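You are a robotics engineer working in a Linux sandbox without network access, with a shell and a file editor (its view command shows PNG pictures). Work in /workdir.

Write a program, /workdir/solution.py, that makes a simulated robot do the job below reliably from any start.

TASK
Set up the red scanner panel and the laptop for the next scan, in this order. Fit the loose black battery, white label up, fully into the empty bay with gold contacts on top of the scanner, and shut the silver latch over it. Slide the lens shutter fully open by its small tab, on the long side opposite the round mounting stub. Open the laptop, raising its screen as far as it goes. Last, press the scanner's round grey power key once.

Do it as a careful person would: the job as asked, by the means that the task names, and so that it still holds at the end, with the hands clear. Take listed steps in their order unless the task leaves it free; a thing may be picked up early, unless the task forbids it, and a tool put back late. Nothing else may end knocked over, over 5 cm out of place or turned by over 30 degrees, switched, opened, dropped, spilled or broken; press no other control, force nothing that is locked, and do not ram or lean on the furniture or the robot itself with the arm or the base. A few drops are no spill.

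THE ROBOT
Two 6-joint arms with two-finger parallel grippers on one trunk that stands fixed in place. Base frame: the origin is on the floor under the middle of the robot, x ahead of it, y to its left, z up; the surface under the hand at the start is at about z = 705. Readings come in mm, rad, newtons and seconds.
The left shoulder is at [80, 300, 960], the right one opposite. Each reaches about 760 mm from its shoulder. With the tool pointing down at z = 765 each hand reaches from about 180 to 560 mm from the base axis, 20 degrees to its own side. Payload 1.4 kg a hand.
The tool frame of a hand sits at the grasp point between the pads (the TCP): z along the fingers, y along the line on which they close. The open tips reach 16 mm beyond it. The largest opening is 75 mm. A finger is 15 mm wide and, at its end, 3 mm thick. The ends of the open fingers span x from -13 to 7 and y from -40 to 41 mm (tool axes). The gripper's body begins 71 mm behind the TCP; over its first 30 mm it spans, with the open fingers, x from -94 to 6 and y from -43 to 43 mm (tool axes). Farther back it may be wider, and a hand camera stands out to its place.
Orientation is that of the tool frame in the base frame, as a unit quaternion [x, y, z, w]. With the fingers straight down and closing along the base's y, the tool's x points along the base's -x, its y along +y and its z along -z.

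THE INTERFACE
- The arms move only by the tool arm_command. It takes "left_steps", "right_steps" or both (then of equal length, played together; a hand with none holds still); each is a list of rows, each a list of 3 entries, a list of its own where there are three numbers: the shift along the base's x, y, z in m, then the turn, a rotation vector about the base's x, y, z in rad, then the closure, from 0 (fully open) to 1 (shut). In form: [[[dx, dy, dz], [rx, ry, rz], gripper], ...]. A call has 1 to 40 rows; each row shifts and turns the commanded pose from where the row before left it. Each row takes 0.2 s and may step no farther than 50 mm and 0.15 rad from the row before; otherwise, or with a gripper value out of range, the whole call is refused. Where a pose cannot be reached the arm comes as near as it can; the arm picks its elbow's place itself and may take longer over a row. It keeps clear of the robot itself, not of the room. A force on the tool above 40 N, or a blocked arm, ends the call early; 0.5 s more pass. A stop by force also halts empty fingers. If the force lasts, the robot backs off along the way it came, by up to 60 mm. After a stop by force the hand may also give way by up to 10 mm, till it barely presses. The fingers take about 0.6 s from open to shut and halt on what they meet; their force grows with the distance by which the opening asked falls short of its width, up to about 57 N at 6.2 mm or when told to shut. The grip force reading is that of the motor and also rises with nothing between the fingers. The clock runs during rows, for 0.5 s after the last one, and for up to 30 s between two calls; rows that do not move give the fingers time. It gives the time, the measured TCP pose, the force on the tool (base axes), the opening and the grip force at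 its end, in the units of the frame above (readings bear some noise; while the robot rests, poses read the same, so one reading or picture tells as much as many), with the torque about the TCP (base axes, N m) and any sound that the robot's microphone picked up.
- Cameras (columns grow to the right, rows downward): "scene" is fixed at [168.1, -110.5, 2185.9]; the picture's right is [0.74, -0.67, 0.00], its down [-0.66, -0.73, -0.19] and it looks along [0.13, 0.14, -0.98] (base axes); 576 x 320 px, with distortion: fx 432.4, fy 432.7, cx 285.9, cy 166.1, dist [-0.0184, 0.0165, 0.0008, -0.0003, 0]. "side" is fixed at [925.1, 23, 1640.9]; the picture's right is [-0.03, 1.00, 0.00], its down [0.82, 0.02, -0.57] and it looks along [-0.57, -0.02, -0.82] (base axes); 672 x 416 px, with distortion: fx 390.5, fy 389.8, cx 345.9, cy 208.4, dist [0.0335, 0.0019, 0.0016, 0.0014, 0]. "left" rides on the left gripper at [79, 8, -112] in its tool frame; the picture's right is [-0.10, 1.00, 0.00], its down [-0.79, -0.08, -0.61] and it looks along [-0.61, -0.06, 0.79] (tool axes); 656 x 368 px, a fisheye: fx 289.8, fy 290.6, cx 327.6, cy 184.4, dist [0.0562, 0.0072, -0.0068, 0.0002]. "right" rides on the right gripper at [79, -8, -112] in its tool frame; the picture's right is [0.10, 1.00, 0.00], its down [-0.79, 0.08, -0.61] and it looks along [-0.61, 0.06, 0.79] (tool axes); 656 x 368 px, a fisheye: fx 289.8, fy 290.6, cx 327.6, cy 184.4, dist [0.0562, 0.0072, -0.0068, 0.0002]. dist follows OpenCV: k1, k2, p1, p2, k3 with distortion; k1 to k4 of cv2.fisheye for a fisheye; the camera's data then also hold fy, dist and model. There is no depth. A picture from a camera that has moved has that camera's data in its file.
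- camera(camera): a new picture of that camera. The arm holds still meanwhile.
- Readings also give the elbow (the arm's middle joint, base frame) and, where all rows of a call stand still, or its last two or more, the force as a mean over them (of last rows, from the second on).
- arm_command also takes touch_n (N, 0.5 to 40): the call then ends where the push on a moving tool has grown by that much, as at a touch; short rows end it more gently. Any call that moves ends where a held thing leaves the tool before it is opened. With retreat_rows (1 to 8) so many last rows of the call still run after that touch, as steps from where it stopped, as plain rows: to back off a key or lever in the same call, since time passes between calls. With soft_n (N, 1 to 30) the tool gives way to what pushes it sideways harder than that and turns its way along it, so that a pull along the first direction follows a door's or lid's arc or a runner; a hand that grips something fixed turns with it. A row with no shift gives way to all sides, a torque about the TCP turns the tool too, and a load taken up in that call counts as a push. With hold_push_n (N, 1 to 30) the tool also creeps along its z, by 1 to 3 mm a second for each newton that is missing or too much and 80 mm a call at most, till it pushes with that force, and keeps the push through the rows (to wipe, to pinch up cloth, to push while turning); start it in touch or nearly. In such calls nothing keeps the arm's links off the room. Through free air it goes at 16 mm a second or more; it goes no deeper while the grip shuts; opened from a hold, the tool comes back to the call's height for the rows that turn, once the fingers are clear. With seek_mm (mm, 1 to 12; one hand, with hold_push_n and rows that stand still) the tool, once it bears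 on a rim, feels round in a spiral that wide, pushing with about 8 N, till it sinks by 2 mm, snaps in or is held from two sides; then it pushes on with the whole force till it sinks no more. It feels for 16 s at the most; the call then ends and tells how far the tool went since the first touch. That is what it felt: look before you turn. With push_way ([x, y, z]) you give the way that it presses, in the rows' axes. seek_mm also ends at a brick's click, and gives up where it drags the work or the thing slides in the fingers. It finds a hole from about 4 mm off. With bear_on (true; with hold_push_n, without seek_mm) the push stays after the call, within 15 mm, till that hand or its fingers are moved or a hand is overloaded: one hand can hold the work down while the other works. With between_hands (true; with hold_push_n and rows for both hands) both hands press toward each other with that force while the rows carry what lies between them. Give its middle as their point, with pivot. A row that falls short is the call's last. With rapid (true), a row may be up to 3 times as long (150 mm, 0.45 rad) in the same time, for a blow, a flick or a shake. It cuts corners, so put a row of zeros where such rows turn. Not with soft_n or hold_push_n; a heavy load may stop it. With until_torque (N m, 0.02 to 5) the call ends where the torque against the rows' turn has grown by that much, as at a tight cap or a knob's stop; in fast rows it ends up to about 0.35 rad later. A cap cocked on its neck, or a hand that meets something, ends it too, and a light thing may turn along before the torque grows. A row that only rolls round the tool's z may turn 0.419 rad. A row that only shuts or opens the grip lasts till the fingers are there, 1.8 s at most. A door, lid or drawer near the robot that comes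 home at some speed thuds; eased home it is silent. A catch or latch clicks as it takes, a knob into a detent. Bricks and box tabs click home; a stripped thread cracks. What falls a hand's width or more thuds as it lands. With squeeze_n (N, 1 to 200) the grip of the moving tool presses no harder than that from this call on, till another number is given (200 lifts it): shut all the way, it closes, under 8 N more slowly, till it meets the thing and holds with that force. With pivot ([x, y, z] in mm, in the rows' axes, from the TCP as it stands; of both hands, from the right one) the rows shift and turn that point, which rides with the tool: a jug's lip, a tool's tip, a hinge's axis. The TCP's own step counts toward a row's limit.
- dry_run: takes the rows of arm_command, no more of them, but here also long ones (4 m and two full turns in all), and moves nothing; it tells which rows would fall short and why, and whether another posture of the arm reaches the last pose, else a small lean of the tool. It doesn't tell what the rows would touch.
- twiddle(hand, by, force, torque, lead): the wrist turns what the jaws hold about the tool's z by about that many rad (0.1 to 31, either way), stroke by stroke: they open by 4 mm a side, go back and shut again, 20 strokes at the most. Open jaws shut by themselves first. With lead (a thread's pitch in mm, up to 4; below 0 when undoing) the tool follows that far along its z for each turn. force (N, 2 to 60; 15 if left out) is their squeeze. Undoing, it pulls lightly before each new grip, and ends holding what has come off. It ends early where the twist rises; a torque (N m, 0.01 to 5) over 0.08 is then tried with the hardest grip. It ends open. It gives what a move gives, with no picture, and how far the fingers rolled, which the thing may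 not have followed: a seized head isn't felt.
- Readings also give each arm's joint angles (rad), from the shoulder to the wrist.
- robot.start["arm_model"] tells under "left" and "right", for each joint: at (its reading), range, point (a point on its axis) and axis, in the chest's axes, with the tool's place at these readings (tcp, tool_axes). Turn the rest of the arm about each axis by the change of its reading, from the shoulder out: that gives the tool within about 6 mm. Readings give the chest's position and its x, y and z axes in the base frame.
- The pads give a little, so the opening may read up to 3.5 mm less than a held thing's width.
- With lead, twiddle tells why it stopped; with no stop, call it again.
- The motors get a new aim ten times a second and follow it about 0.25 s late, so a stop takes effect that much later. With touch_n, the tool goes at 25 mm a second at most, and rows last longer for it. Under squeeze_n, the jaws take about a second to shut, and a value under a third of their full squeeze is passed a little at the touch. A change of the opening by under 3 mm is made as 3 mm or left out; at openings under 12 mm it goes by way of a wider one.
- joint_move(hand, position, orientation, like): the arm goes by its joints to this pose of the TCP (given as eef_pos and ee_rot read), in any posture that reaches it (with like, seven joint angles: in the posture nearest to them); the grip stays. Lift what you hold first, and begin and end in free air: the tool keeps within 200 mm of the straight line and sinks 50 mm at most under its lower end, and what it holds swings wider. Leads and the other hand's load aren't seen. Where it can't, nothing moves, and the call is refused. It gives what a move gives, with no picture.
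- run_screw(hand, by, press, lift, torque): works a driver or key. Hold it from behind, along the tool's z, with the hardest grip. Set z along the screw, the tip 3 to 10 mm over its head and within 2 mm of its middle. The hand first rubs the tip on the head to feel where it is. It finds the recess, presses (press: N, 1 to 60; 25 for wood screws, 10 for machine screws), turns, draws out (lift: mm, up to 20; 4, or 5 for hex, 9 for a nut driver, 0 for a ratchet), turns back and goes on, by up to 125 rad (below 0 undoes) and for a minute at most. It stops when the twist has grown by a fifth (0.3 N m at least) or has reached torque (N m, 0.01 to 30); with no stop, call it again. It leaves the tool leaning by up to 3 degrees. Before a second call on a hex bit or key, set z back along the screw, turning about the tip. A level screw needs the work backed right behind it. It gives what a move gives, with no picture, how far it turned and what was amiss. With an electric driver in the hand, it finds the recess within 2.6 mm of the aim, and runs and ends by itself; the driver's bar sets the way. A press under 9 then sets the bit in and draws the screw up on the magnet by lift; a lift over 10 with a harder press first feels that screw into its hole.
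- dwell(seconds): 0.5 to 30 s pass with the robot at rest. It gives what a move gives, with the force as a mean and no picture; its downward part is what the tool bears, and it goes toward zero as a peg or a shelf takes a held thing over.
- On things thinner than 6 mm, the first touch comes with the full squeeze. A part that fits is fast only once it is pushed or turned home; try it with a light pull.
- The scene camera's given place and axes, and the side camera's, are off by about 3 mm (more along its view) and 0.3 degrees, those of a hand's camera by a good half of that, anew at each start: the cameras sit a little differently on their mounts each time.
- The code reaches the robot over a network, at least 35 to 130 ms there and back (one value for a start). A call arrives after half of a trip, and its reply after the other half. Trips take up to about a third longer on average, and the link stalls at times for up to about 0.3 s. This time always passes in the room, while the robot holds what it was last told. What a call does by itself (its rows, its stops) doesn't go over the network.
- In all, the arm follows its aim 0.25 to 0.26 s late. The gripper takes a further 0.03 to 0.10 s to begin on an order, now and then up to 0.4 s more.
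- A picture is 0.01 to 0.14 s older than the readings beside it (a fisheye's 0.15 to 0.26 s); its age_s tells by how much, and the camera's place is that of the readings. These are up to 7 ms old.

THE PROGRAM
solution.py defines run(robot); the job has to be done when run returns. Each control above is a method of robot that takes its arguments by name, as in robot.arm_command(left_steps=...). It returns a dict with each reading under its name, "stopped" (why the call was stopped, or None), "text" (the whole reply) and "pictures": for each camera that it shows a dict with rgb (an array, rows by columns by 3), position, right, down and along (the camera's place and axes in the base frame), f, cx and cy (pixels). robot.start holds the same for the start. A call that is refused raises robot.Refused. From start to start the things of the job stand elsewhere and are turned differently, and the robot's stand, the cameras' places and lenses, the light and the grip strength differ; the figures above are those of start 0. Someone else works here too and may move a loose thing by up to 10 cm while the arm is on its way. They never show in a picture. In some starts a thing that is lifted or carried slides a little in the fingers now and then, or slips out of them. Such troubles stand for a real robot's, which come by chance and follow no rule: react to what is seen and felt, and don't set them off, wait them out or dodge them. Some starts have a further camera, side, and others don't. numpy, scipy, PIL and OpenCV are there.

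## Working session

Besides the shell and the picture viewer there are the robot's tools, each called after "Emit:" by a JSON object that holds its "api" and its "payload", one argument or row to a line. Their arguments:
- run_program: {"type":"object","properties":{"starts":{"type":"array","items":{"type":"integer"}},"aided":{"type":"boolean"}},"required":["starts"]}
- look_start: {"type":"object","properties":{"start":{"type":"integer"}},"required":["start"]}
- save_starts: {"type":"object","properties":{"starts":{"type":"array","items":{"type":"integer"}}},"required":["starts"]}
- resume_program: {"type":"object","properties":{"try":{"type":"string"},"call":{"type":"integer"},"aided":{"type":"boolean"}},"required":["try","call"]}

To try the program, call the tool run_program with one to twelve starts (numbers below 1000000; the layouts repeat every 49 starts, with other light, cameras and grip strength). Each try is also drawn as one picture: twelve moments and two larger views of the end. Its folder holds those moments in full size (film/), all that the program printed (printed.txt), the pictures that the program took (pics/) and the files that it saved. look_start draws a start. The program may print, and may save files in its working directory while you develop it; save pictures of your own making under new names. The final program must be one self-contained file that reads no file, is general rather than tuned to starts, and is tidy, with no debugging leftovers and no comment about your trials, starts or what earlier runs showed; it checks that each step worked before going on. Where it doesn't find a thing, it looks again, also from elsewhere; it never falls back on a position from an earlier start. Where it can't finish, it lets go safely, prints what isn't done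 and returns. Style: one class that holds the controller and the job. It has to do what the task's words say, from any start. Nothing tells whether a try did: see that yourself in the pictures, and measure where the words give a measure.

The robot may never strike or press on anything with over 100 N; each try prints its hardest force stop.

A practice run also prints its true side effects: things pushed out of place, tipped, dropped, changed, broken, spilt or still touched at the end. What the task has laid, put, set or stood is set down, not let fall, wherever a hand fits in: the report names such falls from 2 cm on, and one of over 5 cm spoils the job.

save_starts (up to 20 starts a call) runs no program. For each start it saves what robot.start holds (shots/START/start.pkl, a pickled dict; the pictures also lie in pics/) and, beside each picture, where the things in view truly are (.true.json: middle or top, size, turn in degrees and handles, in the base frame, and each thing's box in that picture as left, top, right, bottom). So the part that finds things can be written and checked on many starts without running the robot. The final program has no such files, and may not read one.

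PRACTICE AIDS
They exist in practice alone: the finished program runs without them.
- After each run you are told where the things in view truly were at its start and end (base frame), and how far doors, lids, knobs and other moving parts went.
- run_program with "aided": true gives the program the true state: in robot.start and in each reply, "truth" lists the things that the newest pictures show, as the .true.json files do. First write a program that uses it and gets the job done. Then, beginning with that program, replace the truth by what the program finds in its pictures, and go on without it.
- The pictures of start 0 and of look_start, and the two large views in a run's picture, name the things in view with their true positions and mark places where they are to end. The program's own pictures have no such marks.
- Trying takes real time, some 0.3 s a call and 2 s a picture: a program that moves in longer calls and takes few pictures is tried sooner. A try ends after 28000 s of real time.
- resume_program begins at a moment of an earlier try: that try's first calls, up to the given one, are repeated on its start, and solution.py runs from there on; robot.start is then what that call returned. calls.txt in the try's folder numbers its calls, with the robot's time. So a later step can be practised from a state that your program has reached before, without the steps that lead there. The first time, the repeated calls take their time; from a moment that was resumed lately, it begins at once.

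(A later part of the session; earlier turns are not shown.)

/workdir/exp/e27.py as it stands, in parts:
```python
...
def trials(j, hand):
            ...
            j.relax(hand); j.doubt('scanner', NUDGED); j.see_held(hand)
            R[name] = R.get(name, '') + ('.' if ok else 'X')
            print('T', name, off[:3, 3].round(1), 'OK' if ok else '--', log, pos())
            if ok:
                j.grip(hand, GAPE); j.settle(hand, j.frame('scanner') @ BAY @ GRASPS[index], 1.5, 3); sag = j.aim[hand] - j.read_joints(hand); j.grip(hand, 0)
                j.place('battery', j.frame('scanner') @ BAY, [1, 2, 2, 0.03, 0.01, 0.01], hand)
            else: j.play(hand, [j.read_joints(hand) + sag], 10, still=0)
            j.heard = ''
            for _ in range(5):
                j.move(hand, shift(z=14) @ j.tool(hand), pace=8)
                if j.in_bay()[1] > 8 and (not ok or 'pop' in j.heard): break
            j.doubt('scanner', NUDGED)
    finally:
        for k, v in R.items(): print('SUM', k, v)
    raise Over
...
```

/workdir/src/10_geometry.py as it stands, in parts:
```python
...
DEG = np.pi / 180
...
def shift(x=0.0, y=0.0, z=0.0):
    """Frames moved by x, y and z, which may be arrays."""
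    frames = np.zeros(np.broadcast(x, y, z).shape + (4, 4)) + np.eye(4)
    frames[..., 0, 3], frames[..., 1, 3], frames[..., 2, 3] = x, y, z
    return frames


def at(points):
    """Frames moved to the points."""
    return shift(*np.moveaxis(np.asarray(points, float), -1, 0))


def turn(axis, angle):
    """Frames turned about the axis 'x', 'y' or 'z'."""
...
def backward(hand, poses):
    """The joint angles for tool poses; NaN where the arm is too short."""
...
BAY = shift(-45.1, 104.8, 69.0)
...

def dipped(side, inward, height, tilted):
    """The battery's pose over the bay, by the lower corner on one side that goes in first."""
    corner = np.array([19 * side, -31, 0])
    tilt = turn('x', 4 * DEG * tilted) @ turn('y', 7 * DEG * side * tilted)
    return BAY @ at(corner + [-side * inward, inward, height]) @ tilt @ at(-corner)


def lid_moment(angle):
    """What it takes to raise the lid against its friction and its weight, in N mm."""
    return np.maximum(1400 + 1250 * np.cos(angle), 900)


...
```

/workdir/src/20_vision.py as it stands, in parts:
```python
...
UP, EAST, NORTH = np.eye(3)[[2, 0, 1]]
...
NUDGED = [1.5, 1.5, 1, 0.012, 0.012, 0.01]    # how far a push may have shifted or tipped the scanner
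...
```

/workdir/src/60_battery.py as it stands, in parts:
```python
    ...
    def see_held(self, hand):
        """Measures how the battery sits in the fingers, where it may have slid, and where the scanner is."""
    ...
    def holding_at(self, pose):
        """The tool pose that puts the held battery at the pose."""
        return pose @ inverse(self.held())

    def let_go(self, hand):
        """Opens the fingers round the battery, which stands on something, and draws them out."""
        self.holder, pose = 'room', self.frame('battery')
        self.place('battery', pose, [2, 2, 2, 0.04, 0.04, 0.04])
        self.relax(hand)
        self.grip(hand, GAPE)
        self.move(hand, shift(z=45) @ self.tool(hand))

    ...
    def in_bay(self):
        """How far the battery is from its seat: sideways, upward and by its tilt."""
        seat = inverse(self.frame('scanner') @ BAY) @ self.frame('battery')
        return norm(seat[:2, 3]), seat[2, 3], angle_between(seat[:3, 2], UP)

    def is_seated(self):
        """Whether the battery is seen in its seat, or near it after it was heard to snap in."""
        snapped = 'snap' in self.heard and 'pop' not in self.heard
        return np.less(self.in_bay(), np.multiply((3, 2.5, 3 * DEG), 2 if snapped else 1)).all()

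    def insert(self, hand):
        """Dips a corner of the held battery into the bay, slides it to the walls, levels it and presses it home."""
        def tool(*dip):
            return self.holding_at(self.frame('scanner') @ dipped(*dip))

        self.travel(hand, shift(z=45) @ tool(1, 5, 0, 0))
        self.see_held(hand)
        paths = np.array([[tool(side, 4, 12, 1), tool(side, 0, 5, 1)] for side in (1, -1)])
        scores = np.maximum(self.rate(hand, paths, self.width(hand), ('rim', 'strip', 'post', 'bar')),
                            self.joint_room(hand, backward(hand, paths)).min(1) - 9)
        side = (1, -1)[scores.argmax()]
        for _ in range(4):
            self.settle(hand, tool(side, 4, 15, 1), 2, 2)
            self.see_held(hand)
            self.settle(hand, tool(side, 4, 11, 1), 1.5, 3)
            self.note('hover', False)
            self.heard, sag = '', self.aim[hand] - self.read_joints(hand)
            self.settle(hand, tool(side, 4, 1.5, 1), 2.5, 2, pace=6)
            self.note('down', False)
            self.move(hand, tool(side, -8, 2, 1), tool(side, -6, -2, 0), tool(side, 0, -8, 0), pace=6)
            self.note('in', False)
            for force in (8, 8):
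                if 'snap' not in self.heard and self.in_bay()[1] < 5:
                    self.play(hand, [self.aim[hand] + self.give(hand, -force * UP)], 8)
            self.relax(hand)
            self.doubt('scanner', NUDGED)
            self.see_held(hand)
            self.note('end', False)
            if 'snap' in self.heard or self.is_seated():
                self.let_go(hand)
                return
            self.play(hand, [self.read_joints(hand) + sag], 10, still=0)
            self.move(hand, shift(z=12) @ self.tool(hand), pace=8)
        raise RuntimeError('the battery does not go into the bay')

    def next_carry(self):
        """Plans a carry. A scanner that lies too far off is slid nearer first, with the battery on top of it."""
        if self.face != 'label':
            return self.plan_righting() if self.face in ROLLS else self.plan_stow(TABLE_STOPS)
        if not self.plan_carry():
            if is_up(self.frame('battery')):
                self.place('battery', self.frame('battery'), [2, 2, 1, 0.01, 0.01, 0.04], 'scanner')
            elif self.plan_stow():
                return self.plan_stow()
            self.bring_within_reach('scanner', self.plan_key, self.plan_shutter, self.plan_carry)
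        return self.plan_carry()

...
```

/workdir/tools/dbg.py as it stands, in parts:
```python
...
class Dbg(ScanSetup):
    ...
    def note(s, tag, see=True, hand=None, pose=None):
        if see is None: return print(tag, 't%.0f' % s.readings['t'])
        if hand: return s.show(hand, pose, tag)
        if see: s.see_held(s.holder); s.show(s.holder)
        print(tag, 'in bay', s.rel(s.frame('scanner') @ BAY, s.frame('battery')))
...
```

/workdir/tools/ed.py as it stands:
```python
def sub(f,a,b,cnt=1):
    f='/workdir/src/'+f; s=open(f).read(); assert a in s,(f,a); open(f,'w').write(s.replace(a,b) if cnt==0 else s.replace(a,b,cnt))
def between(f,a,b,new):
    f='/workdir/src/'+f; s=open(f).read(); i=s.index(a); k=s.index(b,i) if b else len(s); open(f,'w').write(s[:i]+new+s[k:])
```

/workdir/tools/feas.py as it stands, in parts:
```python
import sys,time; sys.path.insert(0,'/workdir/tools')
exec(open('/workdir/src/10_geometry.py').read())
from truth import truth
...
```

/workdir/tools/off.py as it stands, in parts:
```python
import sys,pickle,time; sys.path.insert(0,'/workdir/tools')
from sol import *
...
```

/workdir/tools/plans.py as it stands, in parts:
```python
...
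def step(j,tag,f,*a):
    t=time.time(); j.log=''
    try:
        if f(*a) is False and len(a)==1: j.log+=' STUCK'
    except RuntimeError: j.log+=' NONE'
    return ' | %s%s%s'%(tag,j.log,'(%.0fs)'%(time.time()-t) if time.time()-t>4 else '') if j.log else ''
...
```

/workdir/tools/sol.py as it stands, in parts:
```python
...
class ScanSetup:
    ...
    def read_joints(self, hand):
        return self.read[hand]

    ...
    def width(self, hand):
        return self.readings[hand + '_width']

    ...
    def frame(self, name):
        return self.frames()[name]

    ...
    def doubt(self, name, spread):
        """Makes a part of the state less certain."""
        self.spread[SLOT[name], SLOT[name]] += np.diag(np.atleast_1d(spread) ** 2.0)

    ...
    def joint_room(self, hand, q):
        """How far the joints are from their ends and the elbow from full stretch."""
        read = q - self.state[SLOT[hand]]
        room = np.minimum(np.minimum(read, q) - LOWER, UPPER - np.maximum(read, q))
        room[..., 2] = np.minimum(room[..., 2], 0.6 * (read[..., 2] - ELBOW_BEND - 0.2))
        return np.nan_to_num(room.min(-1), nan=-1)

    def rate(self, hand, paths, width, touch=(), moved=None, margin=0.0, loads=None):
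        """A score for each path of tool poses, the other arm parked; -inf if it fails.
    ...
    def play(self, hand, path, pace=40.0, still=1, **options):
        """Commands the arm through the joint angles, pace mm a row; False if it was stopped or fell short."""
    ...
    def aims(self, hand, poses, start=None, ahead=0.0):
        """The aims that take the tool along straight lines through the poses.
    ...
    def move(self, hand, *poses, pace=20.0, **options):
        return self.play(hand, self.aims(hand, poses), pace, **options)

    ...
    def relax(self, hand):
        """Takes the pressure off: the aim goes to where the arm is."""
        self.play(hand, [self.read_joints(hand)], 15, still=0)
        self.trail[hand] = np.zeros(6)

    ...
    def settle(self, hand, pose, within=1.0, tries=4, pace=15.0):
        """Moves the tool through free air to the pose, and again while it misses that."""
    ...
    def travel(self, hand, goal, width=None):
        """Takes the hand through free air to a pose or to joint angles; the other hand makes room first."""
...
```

```bash
cd /workdir && cat src/80_drag.py; cat tools/dbg.py | head -120; cat exp/all.py
```

```text
    # ------------------------------------------------- sliding the scanner or the laptop

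    def pinches(self, name):
        """Where a hand can take hold of a thing, in its frame: (point, directions, tool poses, opening, parts).

        The shutter's tab is moved only in ways that keep it against its stop, unless its turn has come.
        """
        if name == 'laptop':
            swivel, flip = grid(np.arange(-45, 46, 15) * DEG, (0, np.pi))
            turns = turn('z', swivel) @ turn('x', -np.pi / 2) @ turn('z', flip)
            edges = HINGE @ turn('x', -self.value('lid')) @ shift(np.array([-180, -120, 0, 120, 180]), -254, 2.5)
            return [(edge[:3, 3], range(-135, -44, 15), edge @ turns, 50, ('lid',))
                    for edge in edges if self.value('lid') < 45 * DEG]
        pitch, flip = grid(np.arange(20, 61, 10) * DEG, (0, np.pi))
        turns = turn('y', pitch) @ turn('z', flip) @ DOWN
        stub, tab = np.array([-105, 0, 36]), np.array([126, 11 + self.value('shutter'), 40])
        is_next, is_open = self.value('latch') > LATCH_SHUT / 2, self.value('shutter') > SHUTTER_TRAVEL / 2
        ways = range(30, 151, 15) if is_open else range(-60, 21 if is_next else -19, 10)
        return [(stub, range(132, 229, 12), at(stub) @ turn('z', np.pi) @ turns, OPEN, ('stub',)),
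                (tab, ways, touching(tab, -EAST[None], turns)[:, 0], 32, ('tab', 'scanner', 'rail'))]

    def walls(self, name):
        """Where the shut tips can push a thing, well away from its corners; as in pinches.

        A low lid is in the way of the hand. The shutter's plate, which would slide, covers its side but for one end.
        """
        any_way = (-14, 0, 14)
        if name == 'laptop' and self.value('lid') < 60 * DEG:
            return []
        if name == 'laptop':
            spots = [((x, -284, 20), 90, any_way) for x in range(-120, 121, 60)] + [((-204, -245, 20), 0, any_way)]
            spots += [((172 * end, -284, 20), 90, np.add(any_way, 14 * end)) for end in (-1, 1)]
            spots += [((204, y, 20), 180, any_way) for y in (-235, -140, -45)]
        else:
            spots = [((123, -136 if self.value('shutter') > SHUTTER_TRAVEL / 2 else 134, 42), 180, any_way)]
            spots += [((-68, y, 40), 0, any_way) for y in (-120, -65, 65, 120)] + [((-121, 0, 38), 0, range(-21, 22, 7))]
            spots += [((x, 160 * end, 40), -90 * end, any_way) for x in (-20, 25, 75) for end in (-1, 1)]
        turns, holds = leaning((20, 35, 50, 65), 30), []
        for point, inward, slants in spots:
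            way = turn('z', inward * DEG)[None, :3, 0]
            poses = touching(np.array(point), way, turns[turns[:, :3, 2] @ way[0] > 0.25])[:, 0]
            holds.append((np.array(point), np.add(inward, slants), poses, 0, ('scanner', 'strip', 'stub', 'rail', 'base')))
        return holds

    def strokes(self, name, holds, worst):
        """The free strokes that leave a thing less far out of place than worst, the best first."""
        here, strokes = self.frame(name), []
        home = self.home.get(name, here)
        for hold in holds:
            for direction in np.array(hold[1]) * DEG:
                path, force = slid(name, hold[0], direction, 26)
                gaps, away = self.room_around(name, here @ path), displacement(name, home, here @ path)
                free = (np.minimum.accumulate(gaps) > min(gaps[0], 15) - 2) & (away < worst) & (np.abs(heading(path)) < 41 * DEG)
                prices = away + 0.5 * self.useless.count(tuple(hold[0]))
                if name == 'scanner':
                    astray = at(hold[0]) @ turn('z', np.outer((-1, 1), np.arange(27) * 0.5 * DEG)) @ at(-hold[0])
                    prices += overhang(home, here @ path @ astray).max(0) / 15
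                strokes += [(prices[k], path[:k + 1], direction, force, hold) for k in range(2, len(path)) if free[k]]
        return [stroke[1:] for stroke in sorted(strokes, key=lambda stroke: stroke[0])]

    def plan_drag(self, name, holds, plans=(), worst=np.inf, spare=3):
        """The best stroke that a hand can make, such that the plans can be made from spare steps before its end."""
        here, frames, hopeless = self.frame(name), self.frames(), set()
        vain = np.empty((0, 1, 4, 4))
        for path, direction, force, (point, _, poses, opening, touch) in self.strokes(name, holds, worst):
            ends = here @ path[[max(-1 - spare, -len(path)), -1]]
            if (*point, direction) in hopeless or (displacement(name, vain, ends) < 0.1).any():
                continue
            way, marks = turn('z', direction)[:3, 0], path[[0, 0, 0, len(path) // 2, -1]]
            hover = poses @ shift(z=-45) if opening else at(40 * UP - 20 * way) @ poses
            paths = here @ marks @ np.stack([hover, poses if opening else at(-20 * way) @ poses] + [poses] * 3, 1)
            moved = {rider: here @ marks @ inverse(here) @ frames[rider] for rider in self.riders(name)}
            load = force * (way + 0.4 * UP * (opening > 0 and here[0, :3] @ way < 0))
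            hand, index = self.best_path(paths, 0, opening, touch=touch, moved=moved, margin=2,
                                         loads=(here @ marks)[:, :3, :3] @ load)
            if hand is None:
                hopeless.add((*point, direction))
                continue
            for end in ends:
                with self.supposing(name, end):
                    possible = all(plan() for plan in reversed(plans))
                if not possible:
                    vain = np.vstack([vain, [[end]]])
                    break
            else:
                return hand, point, hover[index], poses[index], opening, path, load
        return None

    def drag(self, name, hand, point, hover, pose, opening, path, load):
        """Takes hold of a thing, or sets the shut tips against it, slides it along the path, and finds it again."""
        self.note('drag %s %s hold %s load %s to %s' % (name, hand, self.rel(np.eye(4), pose), np.round(load, 1), self.rel(FOOTING[name][0], path[-1] @ FOOTING[name][0])), None)
        self.calibrate(hand)
        self.travel(hand, self.frame(name) @ hover, opening)
        if name == 'scanner':
            self.check_scanner(hand)
        else:
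            self.correct(self.look(hand), 'screen', share=0.8, least=30)
        here, way = self.frame(name), unit(load)
        self.home.setdefault(name, here)
        self.settle(hand, here @ hover, 3, 1)
        self.settle(hand, here @ at(-15 * way * (not opening)) @ pose, 2, 3)
        if opening:
            self.grip(hand, 0)
        if not opening or self.width(hand) > 3:
            tools = here @ path @ (inverse(here) @ self.tool(hand) if opening else pose)
            self.push(hand, tools, (here @ path)[:, :3, :3] @ way, 30, 0.8 * norm(load), level=not opening)
            self.relax(hand)
            self.place(name, here @ path[norm((tools - self.tool(hand))[:, :3, 3]).argmin()], [12, 12, 1, 0, 0, 0.1])
        if opening:
            self.grip(hand, opening)
        back = self.tool(hand) @ inverse(pose) @ hover
        self.move(hand, back if opening else at(-20 * self.frame(name)[:3, :3] @ way) @ self.tool(hand), back)
        if name == 'scanner':
            self.find_scanner_again(hand)
            if point[0] > 100:
                self.see_shutter()
        else:
            self.doubt('lid', 4 * DEG)
            self.see_laptop()
        if displacement(name, here, self.frame(name)) < 0.15:
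            self.useless.append(tuple(point))
        self.note('dragged %s; from home %s' % (self.rel(here @ FOOTING[name][0], self.frame(name) @ FOOTING[name][0]), self.rel(self.home[name] @ FOOTING[name][0], self.frame(name) @ FOOTING[name][0])), None)

    def find_scanner_again(self, hand):
        """Finds the scanner after a slide, by the fixed cameras and then from near by."""
        self.see_fixed('scanner')
        self.doubt('scanner', NUDGED)
        self.calibrated.discard(hand)
        self.calibrate(hand)

    def bring_within_reach(self, name, *plans):
        """Slides a thing, as little as is needed, till all the plans can be made, or at least the last ones.

        If it can be helped, the scanner is not slid into the way to a lid that is still to be raised.
        """
        for _ in range(3):
            if all(plan() for plan in plans):
                return
            guard = name == 'scanner' and self.value('lid') < 90 * DEG and self.lid_within_reach()
            wishes, stroke = (self.lid_within_reach,) * guard + plans, None
            while not stroke and not all(plan() for plan in wishes):
                choices = [(self.pinches(name), wishes, np.inf, spare) for spare in (3, 2, 1)]
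                choices += [(self.walls(name), wishes, self.away(name) + 1.5)]
                stroke = next(filter(None, (self.plan_drag(name, *choice) for choice in choices)), None)
                wishes = wishes[1:]
            if not stroke:
                break
            self.drag(name, *stroke)
        if not plans[-1]():
            raise RuntimeError(f'the {name} is out of reach')

    def away(self, name):
        return displacement(name, self.home[name], self.frame(name)) if name in self.home else 0.0

    def put_back(self, name):
        """Slides a thing that has been moved back to where it stood; True once it is near there."""
        for _ in range(8):
            away = self.away(name)
            stroke = away > 0.66 and self.plan_drag(name, self.walls(name) + self.pinches(name), worst=away - 0.12)
            if not stroke:
                break
            self.drag(name, *stroke)
            if 'open the shutter' in self.done and self.value('shutter') < SHUTTER_TRAVEL - 2.1:
                self.open_shutter()
        return away < 0.95


import pickle, time
np.set_printoptions(suppress=True)
class Dbg(ScanSetup):
    def __init__(s, robot):
        s.views = []; s.T = []; s.t0 = time.time()
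        if 'scene' not in robot.start['pictures']: robot.start['pictures']['scene'] = None
        s.truth = {}
        class Tap:
            def __getattr__(_, k): return getattr(robot, k)
            def camera(_, **kw):
                r = robot.camera(**kw)
                s.truth.update({t['name']: t for t in r.get('truth') or []}); return r
        super().__init__(Tap())
    def look(s, camera):
        v = super().look(camera)
        s.views.append(dict(pic={k: x for k, x in v.items() if k not in ('planes', 'free')}, **s.snapshot()))
        return v
    def snapshot(s):
        d = {k: x for k, x in s.__dict__.items() if k not in ('robot', 'views', 'T', 't0')}
        d['readings'] = {k: x for k, x in s.readings.items() if k not in ('pictures', 'truth', 'arm_model')}
        return pickle.loads(pickle.dumps(d))
    def correct(s, view, *names, **kw):
        m = s.match(view, *names); ok = super().correct(view, *names, **kw)
        print('  see', len(s.views) - 1, view['name'], names, '%.2f' % m[0], m[1], ok)
        return ok
    def play(s, hand, *a, **kw):
        ok = super().play(hand, *a, **kw)
        s.T.append((hand, s.readings['t'], s.aim[hand].copy(), s.read[hand].copy(), s.readings[hand + '_ft_force'], s.readings[hand + '_ft_torque'], s.width(hand)))
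        extra = [l for l in s.readings['text'].split('\n') if (l.split(':')[0] not in s.readings or 'reach' in l) and l.strip()]
        if extra or not ok: print('  !!', hand, s.readings['t'], s.readings['stopped'], ' | '.join(extra)[:300])
        return ok
    def take_readings(s, r):
        if r.get('heard'): print('  HEARD', r['t'], r['heard'])
        super().take_readings(r)
    def show(s, hand, pose=None, tag=''):
        r = s.readings; o = '%s %s t%.0f' % (tag, hand[0], r['t'])
        if pose is not None: o += ' err %s %s' % (np.round((s.tool(hand) - pose)[:3, 3], 1), np.round(rotation_between(pose, s.tool(hand)) / DEG, 1))
        print(o, 'F', r[hand + '_ft_force'], 'w', r[hand + '_width'], r[hand + '_finger_force'])
    def rel(s, a, b):
        D = inverse(a) @ b
        return np.round(np.r_[D[:3, 3], Rotation.from_matrix(D[:3, :3]).as_rotvec() / DEG], 1)
    def dump(s):
        s.views.append(dict(pic=None, **s.snapshot())); pickle.dump(s.views, open('views.pkl', 'wb')); pickle.dump(s.T, open('calls.pkl', 'wb'))
    def note(s, tag, see=True, hand=None, pose=None):
        if see is None: return print(tag, 't%.0f' % s.readings['t'])
        if hand: return s.show(hand, pose, tag)
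        if see: s.see_held(s.holder); s.show(s.holder)
        print(tag, 'in bay', s.rel(s.frame('scanner') @ BAY, s.frame('battery')))
    def pick(s, hand, index):
        grasp = GRASPS[index]; print('pick', s.face, hand, 'pitch %.0f' % (np.arcsin(-grasp[2, 0]) / DEG), grasp[:3, 3].round(0), 'battery at', s.rel(np.eye(4), s.frame('battery'))); return super().pick(hand, index)
    def set_down(s, hand, pose):
        print('set down at', s.rel(s.frame('scanner'), pose)); return super().set_down(hand, pose)
    def scan(s, view, name, *a):
        ok = super().scan(view, name, *a); m = s.match(view, *a[2:]); T = s.truth
        print('  scan', name, ok, '%.2f %d' % m[:2], 'value %.1f' % (s.value(name) / (1 if name == 'shutter' else DEG)))
        if name == 'lid': print('       laptop', s.rel(np.eye(4), s.frame('laptop') @ shift(-30.3, -137.65))[[0, 1, 5]], *(('TRUE', T['laptop lid']['now'], T['laptop']['centre'][:2], T['laptop']['yaw'], T['laptop']['tilt']) if 'laptop lid' in T else ()))
        return ok
    def detect(s, view, name, *a, **kw):
        ok = super().detect(view, name, *a, **kw)
        if (name in ('scanner', 'laptop') and not ok) or (name in ROLLS and ok) or (name == 'flank'): print('  detect', view['name'], name, ok)
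        return ok
def guarded(robot, job):
    j = Dbg(robot)
    try: job(j)
    except Exception:
        import traceback, sys; traceback.print_exc(file=sys.stdout)
    j.dump(); print('\n' * 2500)
def resumed(robot, run, t, job):
    """goes on from the state kept with the last picture at robot time t"""
    V = pickle.load(open(f'/workdir/runs/{run}/views.pkl', 'rb'))
    d = [d for d in V if abs(d['readings']['t'] - t) < 0.06][0]
    robot.start['pictures'] = {'scene': None}
    j = Dbg(robot); truth = j.truth
    j.__dict__.update({k: x for k, x in d.items() if k != 'pic'}); j.truth = truth
    try: job(j)
    except Exception:
        import traceback, sys; traceback.print_exc(file=sys.stdout)
    j.dump(); print('\n' * 2500)
def run(robot): guarded(robot, job)
def job(j):
    j.do_job()
    for c in j.fixed_cameras: j.look(c)
```

```bash
cd /workdir && cp -r src src_bak_1450 && python3 - <<'EOF'
import sys; sys.path.insert(0,'/workdir/tools')
from ed import *
between('10_geometry.py', 'def dipped(', 'def lid_moment', '''def dipped(side, inward, height, tilted):
    """The battery's pose over the bay, by the lower corner that goes in first: on one side, at the contacts' end."""
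    corner = np.array([19 * side, 42, 0])
    tilt = turn('x', -5 * DEG * tilted) @ turn('y', 9 * DEG * side * tilted)
    return BAY @ at(corner + [-side * inward, -inward, height]) @ tilt @ at(-corner)


''')
between('60_battery.py', '    def is_seated(', '    def next_carry', '''    def is_seated(self):
        """Whether the battery is seen in its seat, or near it after it was heard to snap in."""
        snapped = 'snap' in self.heard and 'pop' not in self.heard
        return np.less(self.in_bay(), (6, 7, 6 * DEG) if snapped else (3, 2.5, 3 * DEG)).all()

    def over_bay(self, *dip):
        """The tool pose that holds the battery dipped over the bay."""
        return self.holding_at(self.frame('scanner') @ dipped(*dip))

    def dip(self, hand, side):
        """Dips a corner of the battery into the bay, keeps it lightly against the walls, levels it and presses it home."""
        start, ahead = self.over_bay(side, 4, 2.5, 1), 0
        self.settle(hand, start, 3.5, 2, pace=6)
        self.note('down', False)
        for dip, force in (((-2, 2.5, 1), (4, 3.5)), ((-1, -2, 0), (3, 2.5)), ((0, -8, 0), (1, 1.5))):
            goal = self.over_bay(side, *dip)
            give = self.give(hand, self.frame('scanner')[:3, :2] @ np.multiply(force, [side, 1]))
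            self.play(hand, self.aims(hand, [goal], start, give - ahead), 8, still=0)
            start, ahead = goal, give
        self.note('in', False)
        for _ in range(2):
            if 'snap' not in self.heard and self.in_bay()[1] < 6:
                self.play(hand, [self.aim[hand] + self.give(hand, -8 * UP)], 8)
        self.relax(hand)

    def insert(self, hand):
        """Tries to set the held battery into the bay till it is seated, and lets go of it there."""
        self.travel(hand, shift(z=45) @ self.over_bay(1, 0, 0, 0))
        self.see_held(hand)
        paths = np.array([[self.over_bay(side, 0, height, 1) for height in (12, 5)] for side in (1, -1)])
        scores = np.maximum(self.rate(hand, paths, self.width(hand), ('rim', 'strip', 'post', 'bar')),
                            self.joint_room(hand, backward(hand, paths)).min(1) - 9)
        side = (1, -1)[scores.argmax()]
        for _ in range(4):
            self.settle(hand, self.over_bay(side, 0, 15, 1), 2, 2)
            self.see_held(hand)
            self.settle(hand, self.over_bay(side, 4, 11, 1), 1.5, 3)
            self.note('hover', False)
            self.heard, sag = '', self.aim[hand] - self.read_joints(hand)
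            self.dip(hand, side)
            self.doubt('scanner', NUDGED)
            self.see_held(hand)
            self.note('end', False)
            if 'snap' in self.heard or self.is_seated():
                self.let_go(hand)
                return
            self.play(hand, [self.read_joints(hand) + sag], 10, still=0)
            self.move(hand, shift(z=14) @ self.tool(hand), pace=8)
        raise RuntimeError('the battery does not go into the bay')

''')
sub('90_job.py', '''        for _ in range(3):
            try:
                return step()''', '''        for _ in range(5):
            try:
                return step()''')
EOF
sed -n 1,12p tools/ed.py; grep -n "def dipped" -A8 src/10_geometry.py; tools/build.sh exp/all.py; tools/pr 063_start333 170 | tail -40
```

```text
def sub(f,a,b,cnt=1):
    f='/workdir/src/'+f; s=open(f).read(); assert a in s,(f,a); open(f,'w').write(s.replace(a,b) if cnt==0 else s.replace(a,b,cnt))
def between(f,a,b,new):
    f='/workdir/src/'+f; s=open(f).read(); i=s.index(a); k=s.index(b,i) if b else len(s); open(f,'w').write(s[:i]+new+s[k:])
308:def dipped(side, inward, height, tilted):
309-    """The battery's pose over the bay, by the lower corner that goes in first: on one side, at the contacts' end."""
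310-    corner = np.array([19 * side, 42, 0])
311-    tilt = turn('x', -5 * DEG * tilted) @ turn('y', 9 * DEG * side * tilted)
312-    return BAY @ at(corner + [-side * inward, -inward, height]) @ tilt @ at(-corner)
313-
314-
315-def lid_moment(angle):
316-    """What it takes to raise the lid against its friction and its weight, in N mm."""
  see 20 left ('label',) 1.00 36 True
  see 20 left ('scanner', 'latch') 0.98 82 True
side -1 [ 9.9 16.3] eye [-43.  77. 261.] soft [7.7 4.7 3.8]
  see 21 left ('label',) 1.00 36 True
  see 21 left ('scanner', 'latch') 0.97 77 True
  HEARD 75.2 snap
  see 22 left ('label',) 1.00 36 True
  see 22 left ('scanner', 'latch') 1.00 85 True
T G [0. 0. 0.] OK [2.8 -5.0 11.8 -5.2 -8.6] [-2.0 4.9 10.9 -4.8 -9.1] [-2.4 3.8 4.2 -0.5 -0.2] [-0.3 1.3 3.8 -0.8 -0.2] [-0.4 1.4 3.4 -0.6 -0.2]
  HEARD 86.2 pop
  see 23 left ('label',) 1.00 33 True
  see 23 left ('scanner', 'latch') 0.97 78 True
  HEARD 98.3 snap
  see 24 left ('label',) 1.00 33 True
  see 24 left ('scanner', 'latch') 1.00 84 True
T F [0. 0. 0.] OK [3.2 -4.2 11.6 -4.2 -6.7] [-3.0 4.7 9.0 -3.5 -7.2] [-3.5 4.9 4.2 -0.2 -0.5] [-0.6 0.8 3.6 -0.7 -0.6] [-0.9 0.4 4.8 -1.0 -0.7]
  HEARD 107.6 pop
  see 25 left ('label',) 1.00 35 True
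  see 25 left ('scanner', 'latch') 0.94 73 True
SUM G .
SUM F .
Mishap: the left hand has met something
set down at [ 45. 105.  71.   0.   0.  45.]
  see 26 left ('label',) 1.00 35 True
  see 26 left ('scanner', 'latch') 0.89 90 True
  see 28 scene ('scanner',) 0.88 125 True
  see 28 side ('scanner',) 0.83 88 True
  see 30 scene ('laptop',) 0.94 46 True
  see 30 side ('laptop',) 0.21 4 False
  see 31 left ('scanner',) 0.97 112 True
pick label left pitch 0 [ 0.  0. 28.] battery at [346.4  88.  775.8   0.    0.  145. ]
  see 32 left ('scanner',) 0.94 85 True
  see 32 left ('label',) 1.00 36 True
  see 33 left ('scanner',) 0.91 85 True
  see 33 left ('label',) 1.00 36 True
Mishap: the battery slipped out of the fingers
  see 35 scene ('scanner',) 0.87 124 True
  see 35 side ('scanner',) 0.81 83 True
  see 37 scene ('laptop',) 0.94 46 True
  see 37 side ('laptop',) 0.21 4 False
```

View /workdir/runs/063_start333/film.png

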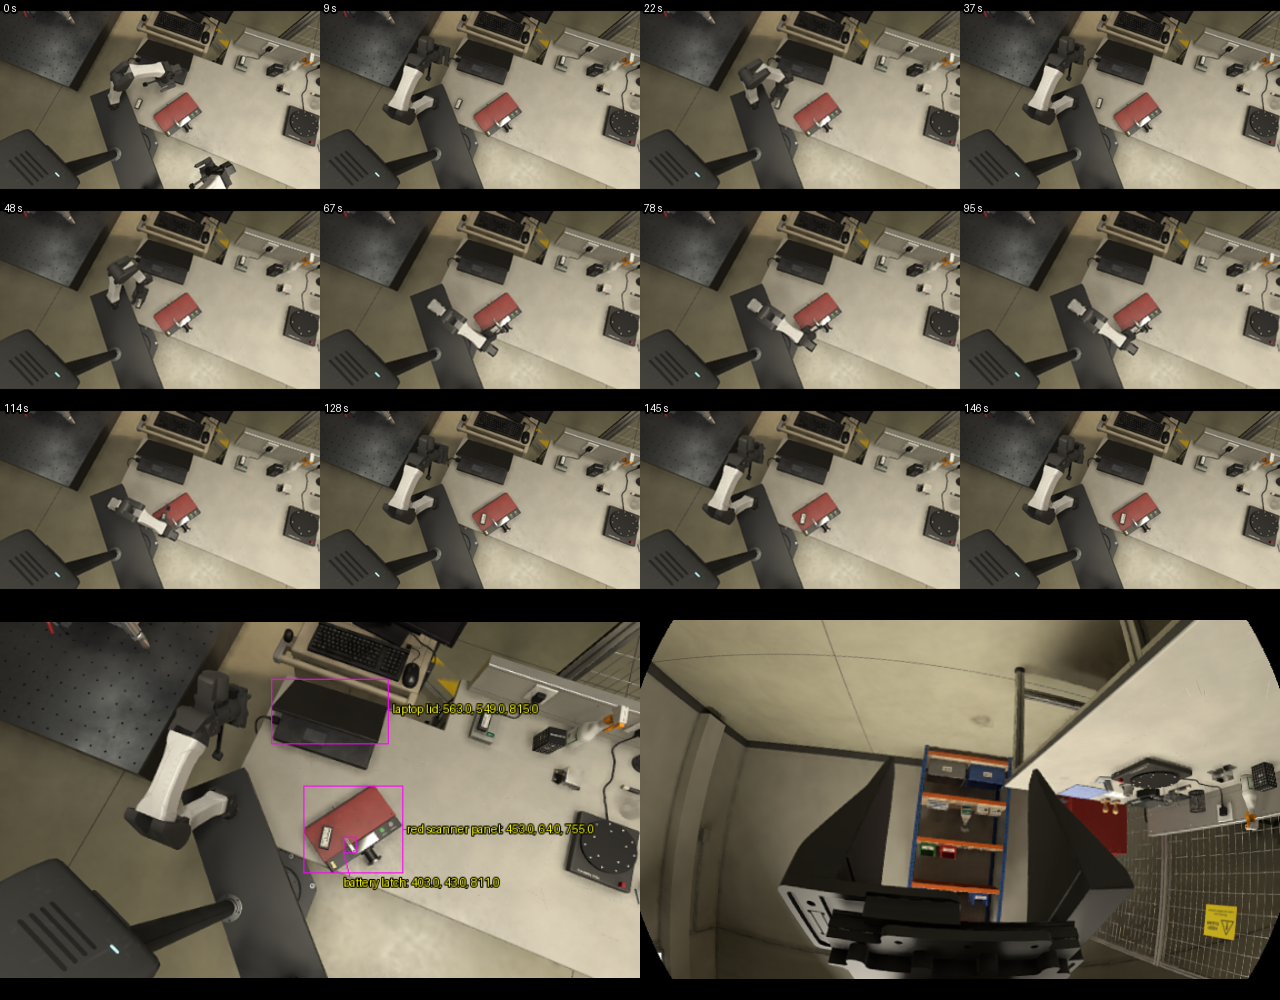

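Emit:
{"api": "run_program", "payload": {
  "starts": [402]
}}

```text
start 402: the program ran to its end; ended at 421 s after 278 calls; force stops 0; side effects: none; picture: runs/064_start402/film.png
truly, at the start (base frame, mm): red scanner panel middle [375.0, 6.0, 755.0], turned 0.0 degrees; battery latch middle [363.0, 59.0, 811.0], turned to 90.0 degrees (shut 0.0, open 90.0); lens shutter middle [500.0, -7.0, 742.0], slid to 0.0 (shut 0.0, open 34.0); laptop lid middle [737.0, 140.0, 815.0], turned to 30.0 degrees (shut 0.0, open 110.0); scanner power key middle [335.0, -116.0, 775.0], slid to -0.0 (shut 0.0, open 2.0); battery pack middle [300.0, 200.0, 720.0], turned -90.0 degrees; scanner scan key middle [335.0, -76.0, 775.0], slid to -0.0 (shut 0.0, open 2.0); laptop space key middle [698.0, 196.0, 738.0], slid to -0.0 (shut 0.0, open 2.0); laptop middle [714.0, 168.0, 725.0], turned -87.0 degrees; laptop escape key middle [788.0, 316.0, 738.0], slid to -0.0 (shut 0.0, open 2.0); laptop cord middle [616.0, 431.0, 540.0]
truly, at the end (base frame, mm): red scanner panel middle [374.0, 6.0, 755.0], turned 0.0 degrees; battery latch middle [330.0, 91.0, 811.0], turned to 0.0 degrees (shut 0.0, open 90.0); lens shutter middle [500.0, 27.0, 742.0], slid to 34.0 (shut 0.0, open 34.0); laptop lid middle [940.0, 163.0, 848.0], turned to 130.0 degrees (shut 0.0, open 110.0); scanner power key middle [335.0, -116.0, 775.0], slid to -0.0 (shut 0.0, open 2.0)
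truly, parts that move: battery latch turns from 0 (shut) to 90 (open) degrees: 90 at the start, -0 to 90 on the way, 0 at the end; lens shutter slides from 0 (shut) to 34 (open) mm: 0 at the start, 0 to 34 on the way, 34 at the end; laptop lid turns from 0 (shut) to 110 (open) degrees: 30 at the start, 29.6 to 130 on the way, 130 at the end; scanner power key slides from 0 (shut) to 2 (open) mm: -0 at the start, -0 to 1.5 on the way, -0 at the end; scanner scan key slides from 0 (shut) to 2 (open) mm: -0 at the start, -0 to -0 on the way, -0 at the end; laptop space key slides from 0 (shut) to 2 (open) mm: -0 at the start, -0 to -0 on the way, -0 at the end; laptop escape key slides from 0 (shut) to 2 (open) mm: -0 at the start, -0 to -0 on the way, -0 at the end; laptop enter key slides from 0 (shut) to 2 (open) mm: -0 at the start, -0 to -0 on the way, -0 at the end
```

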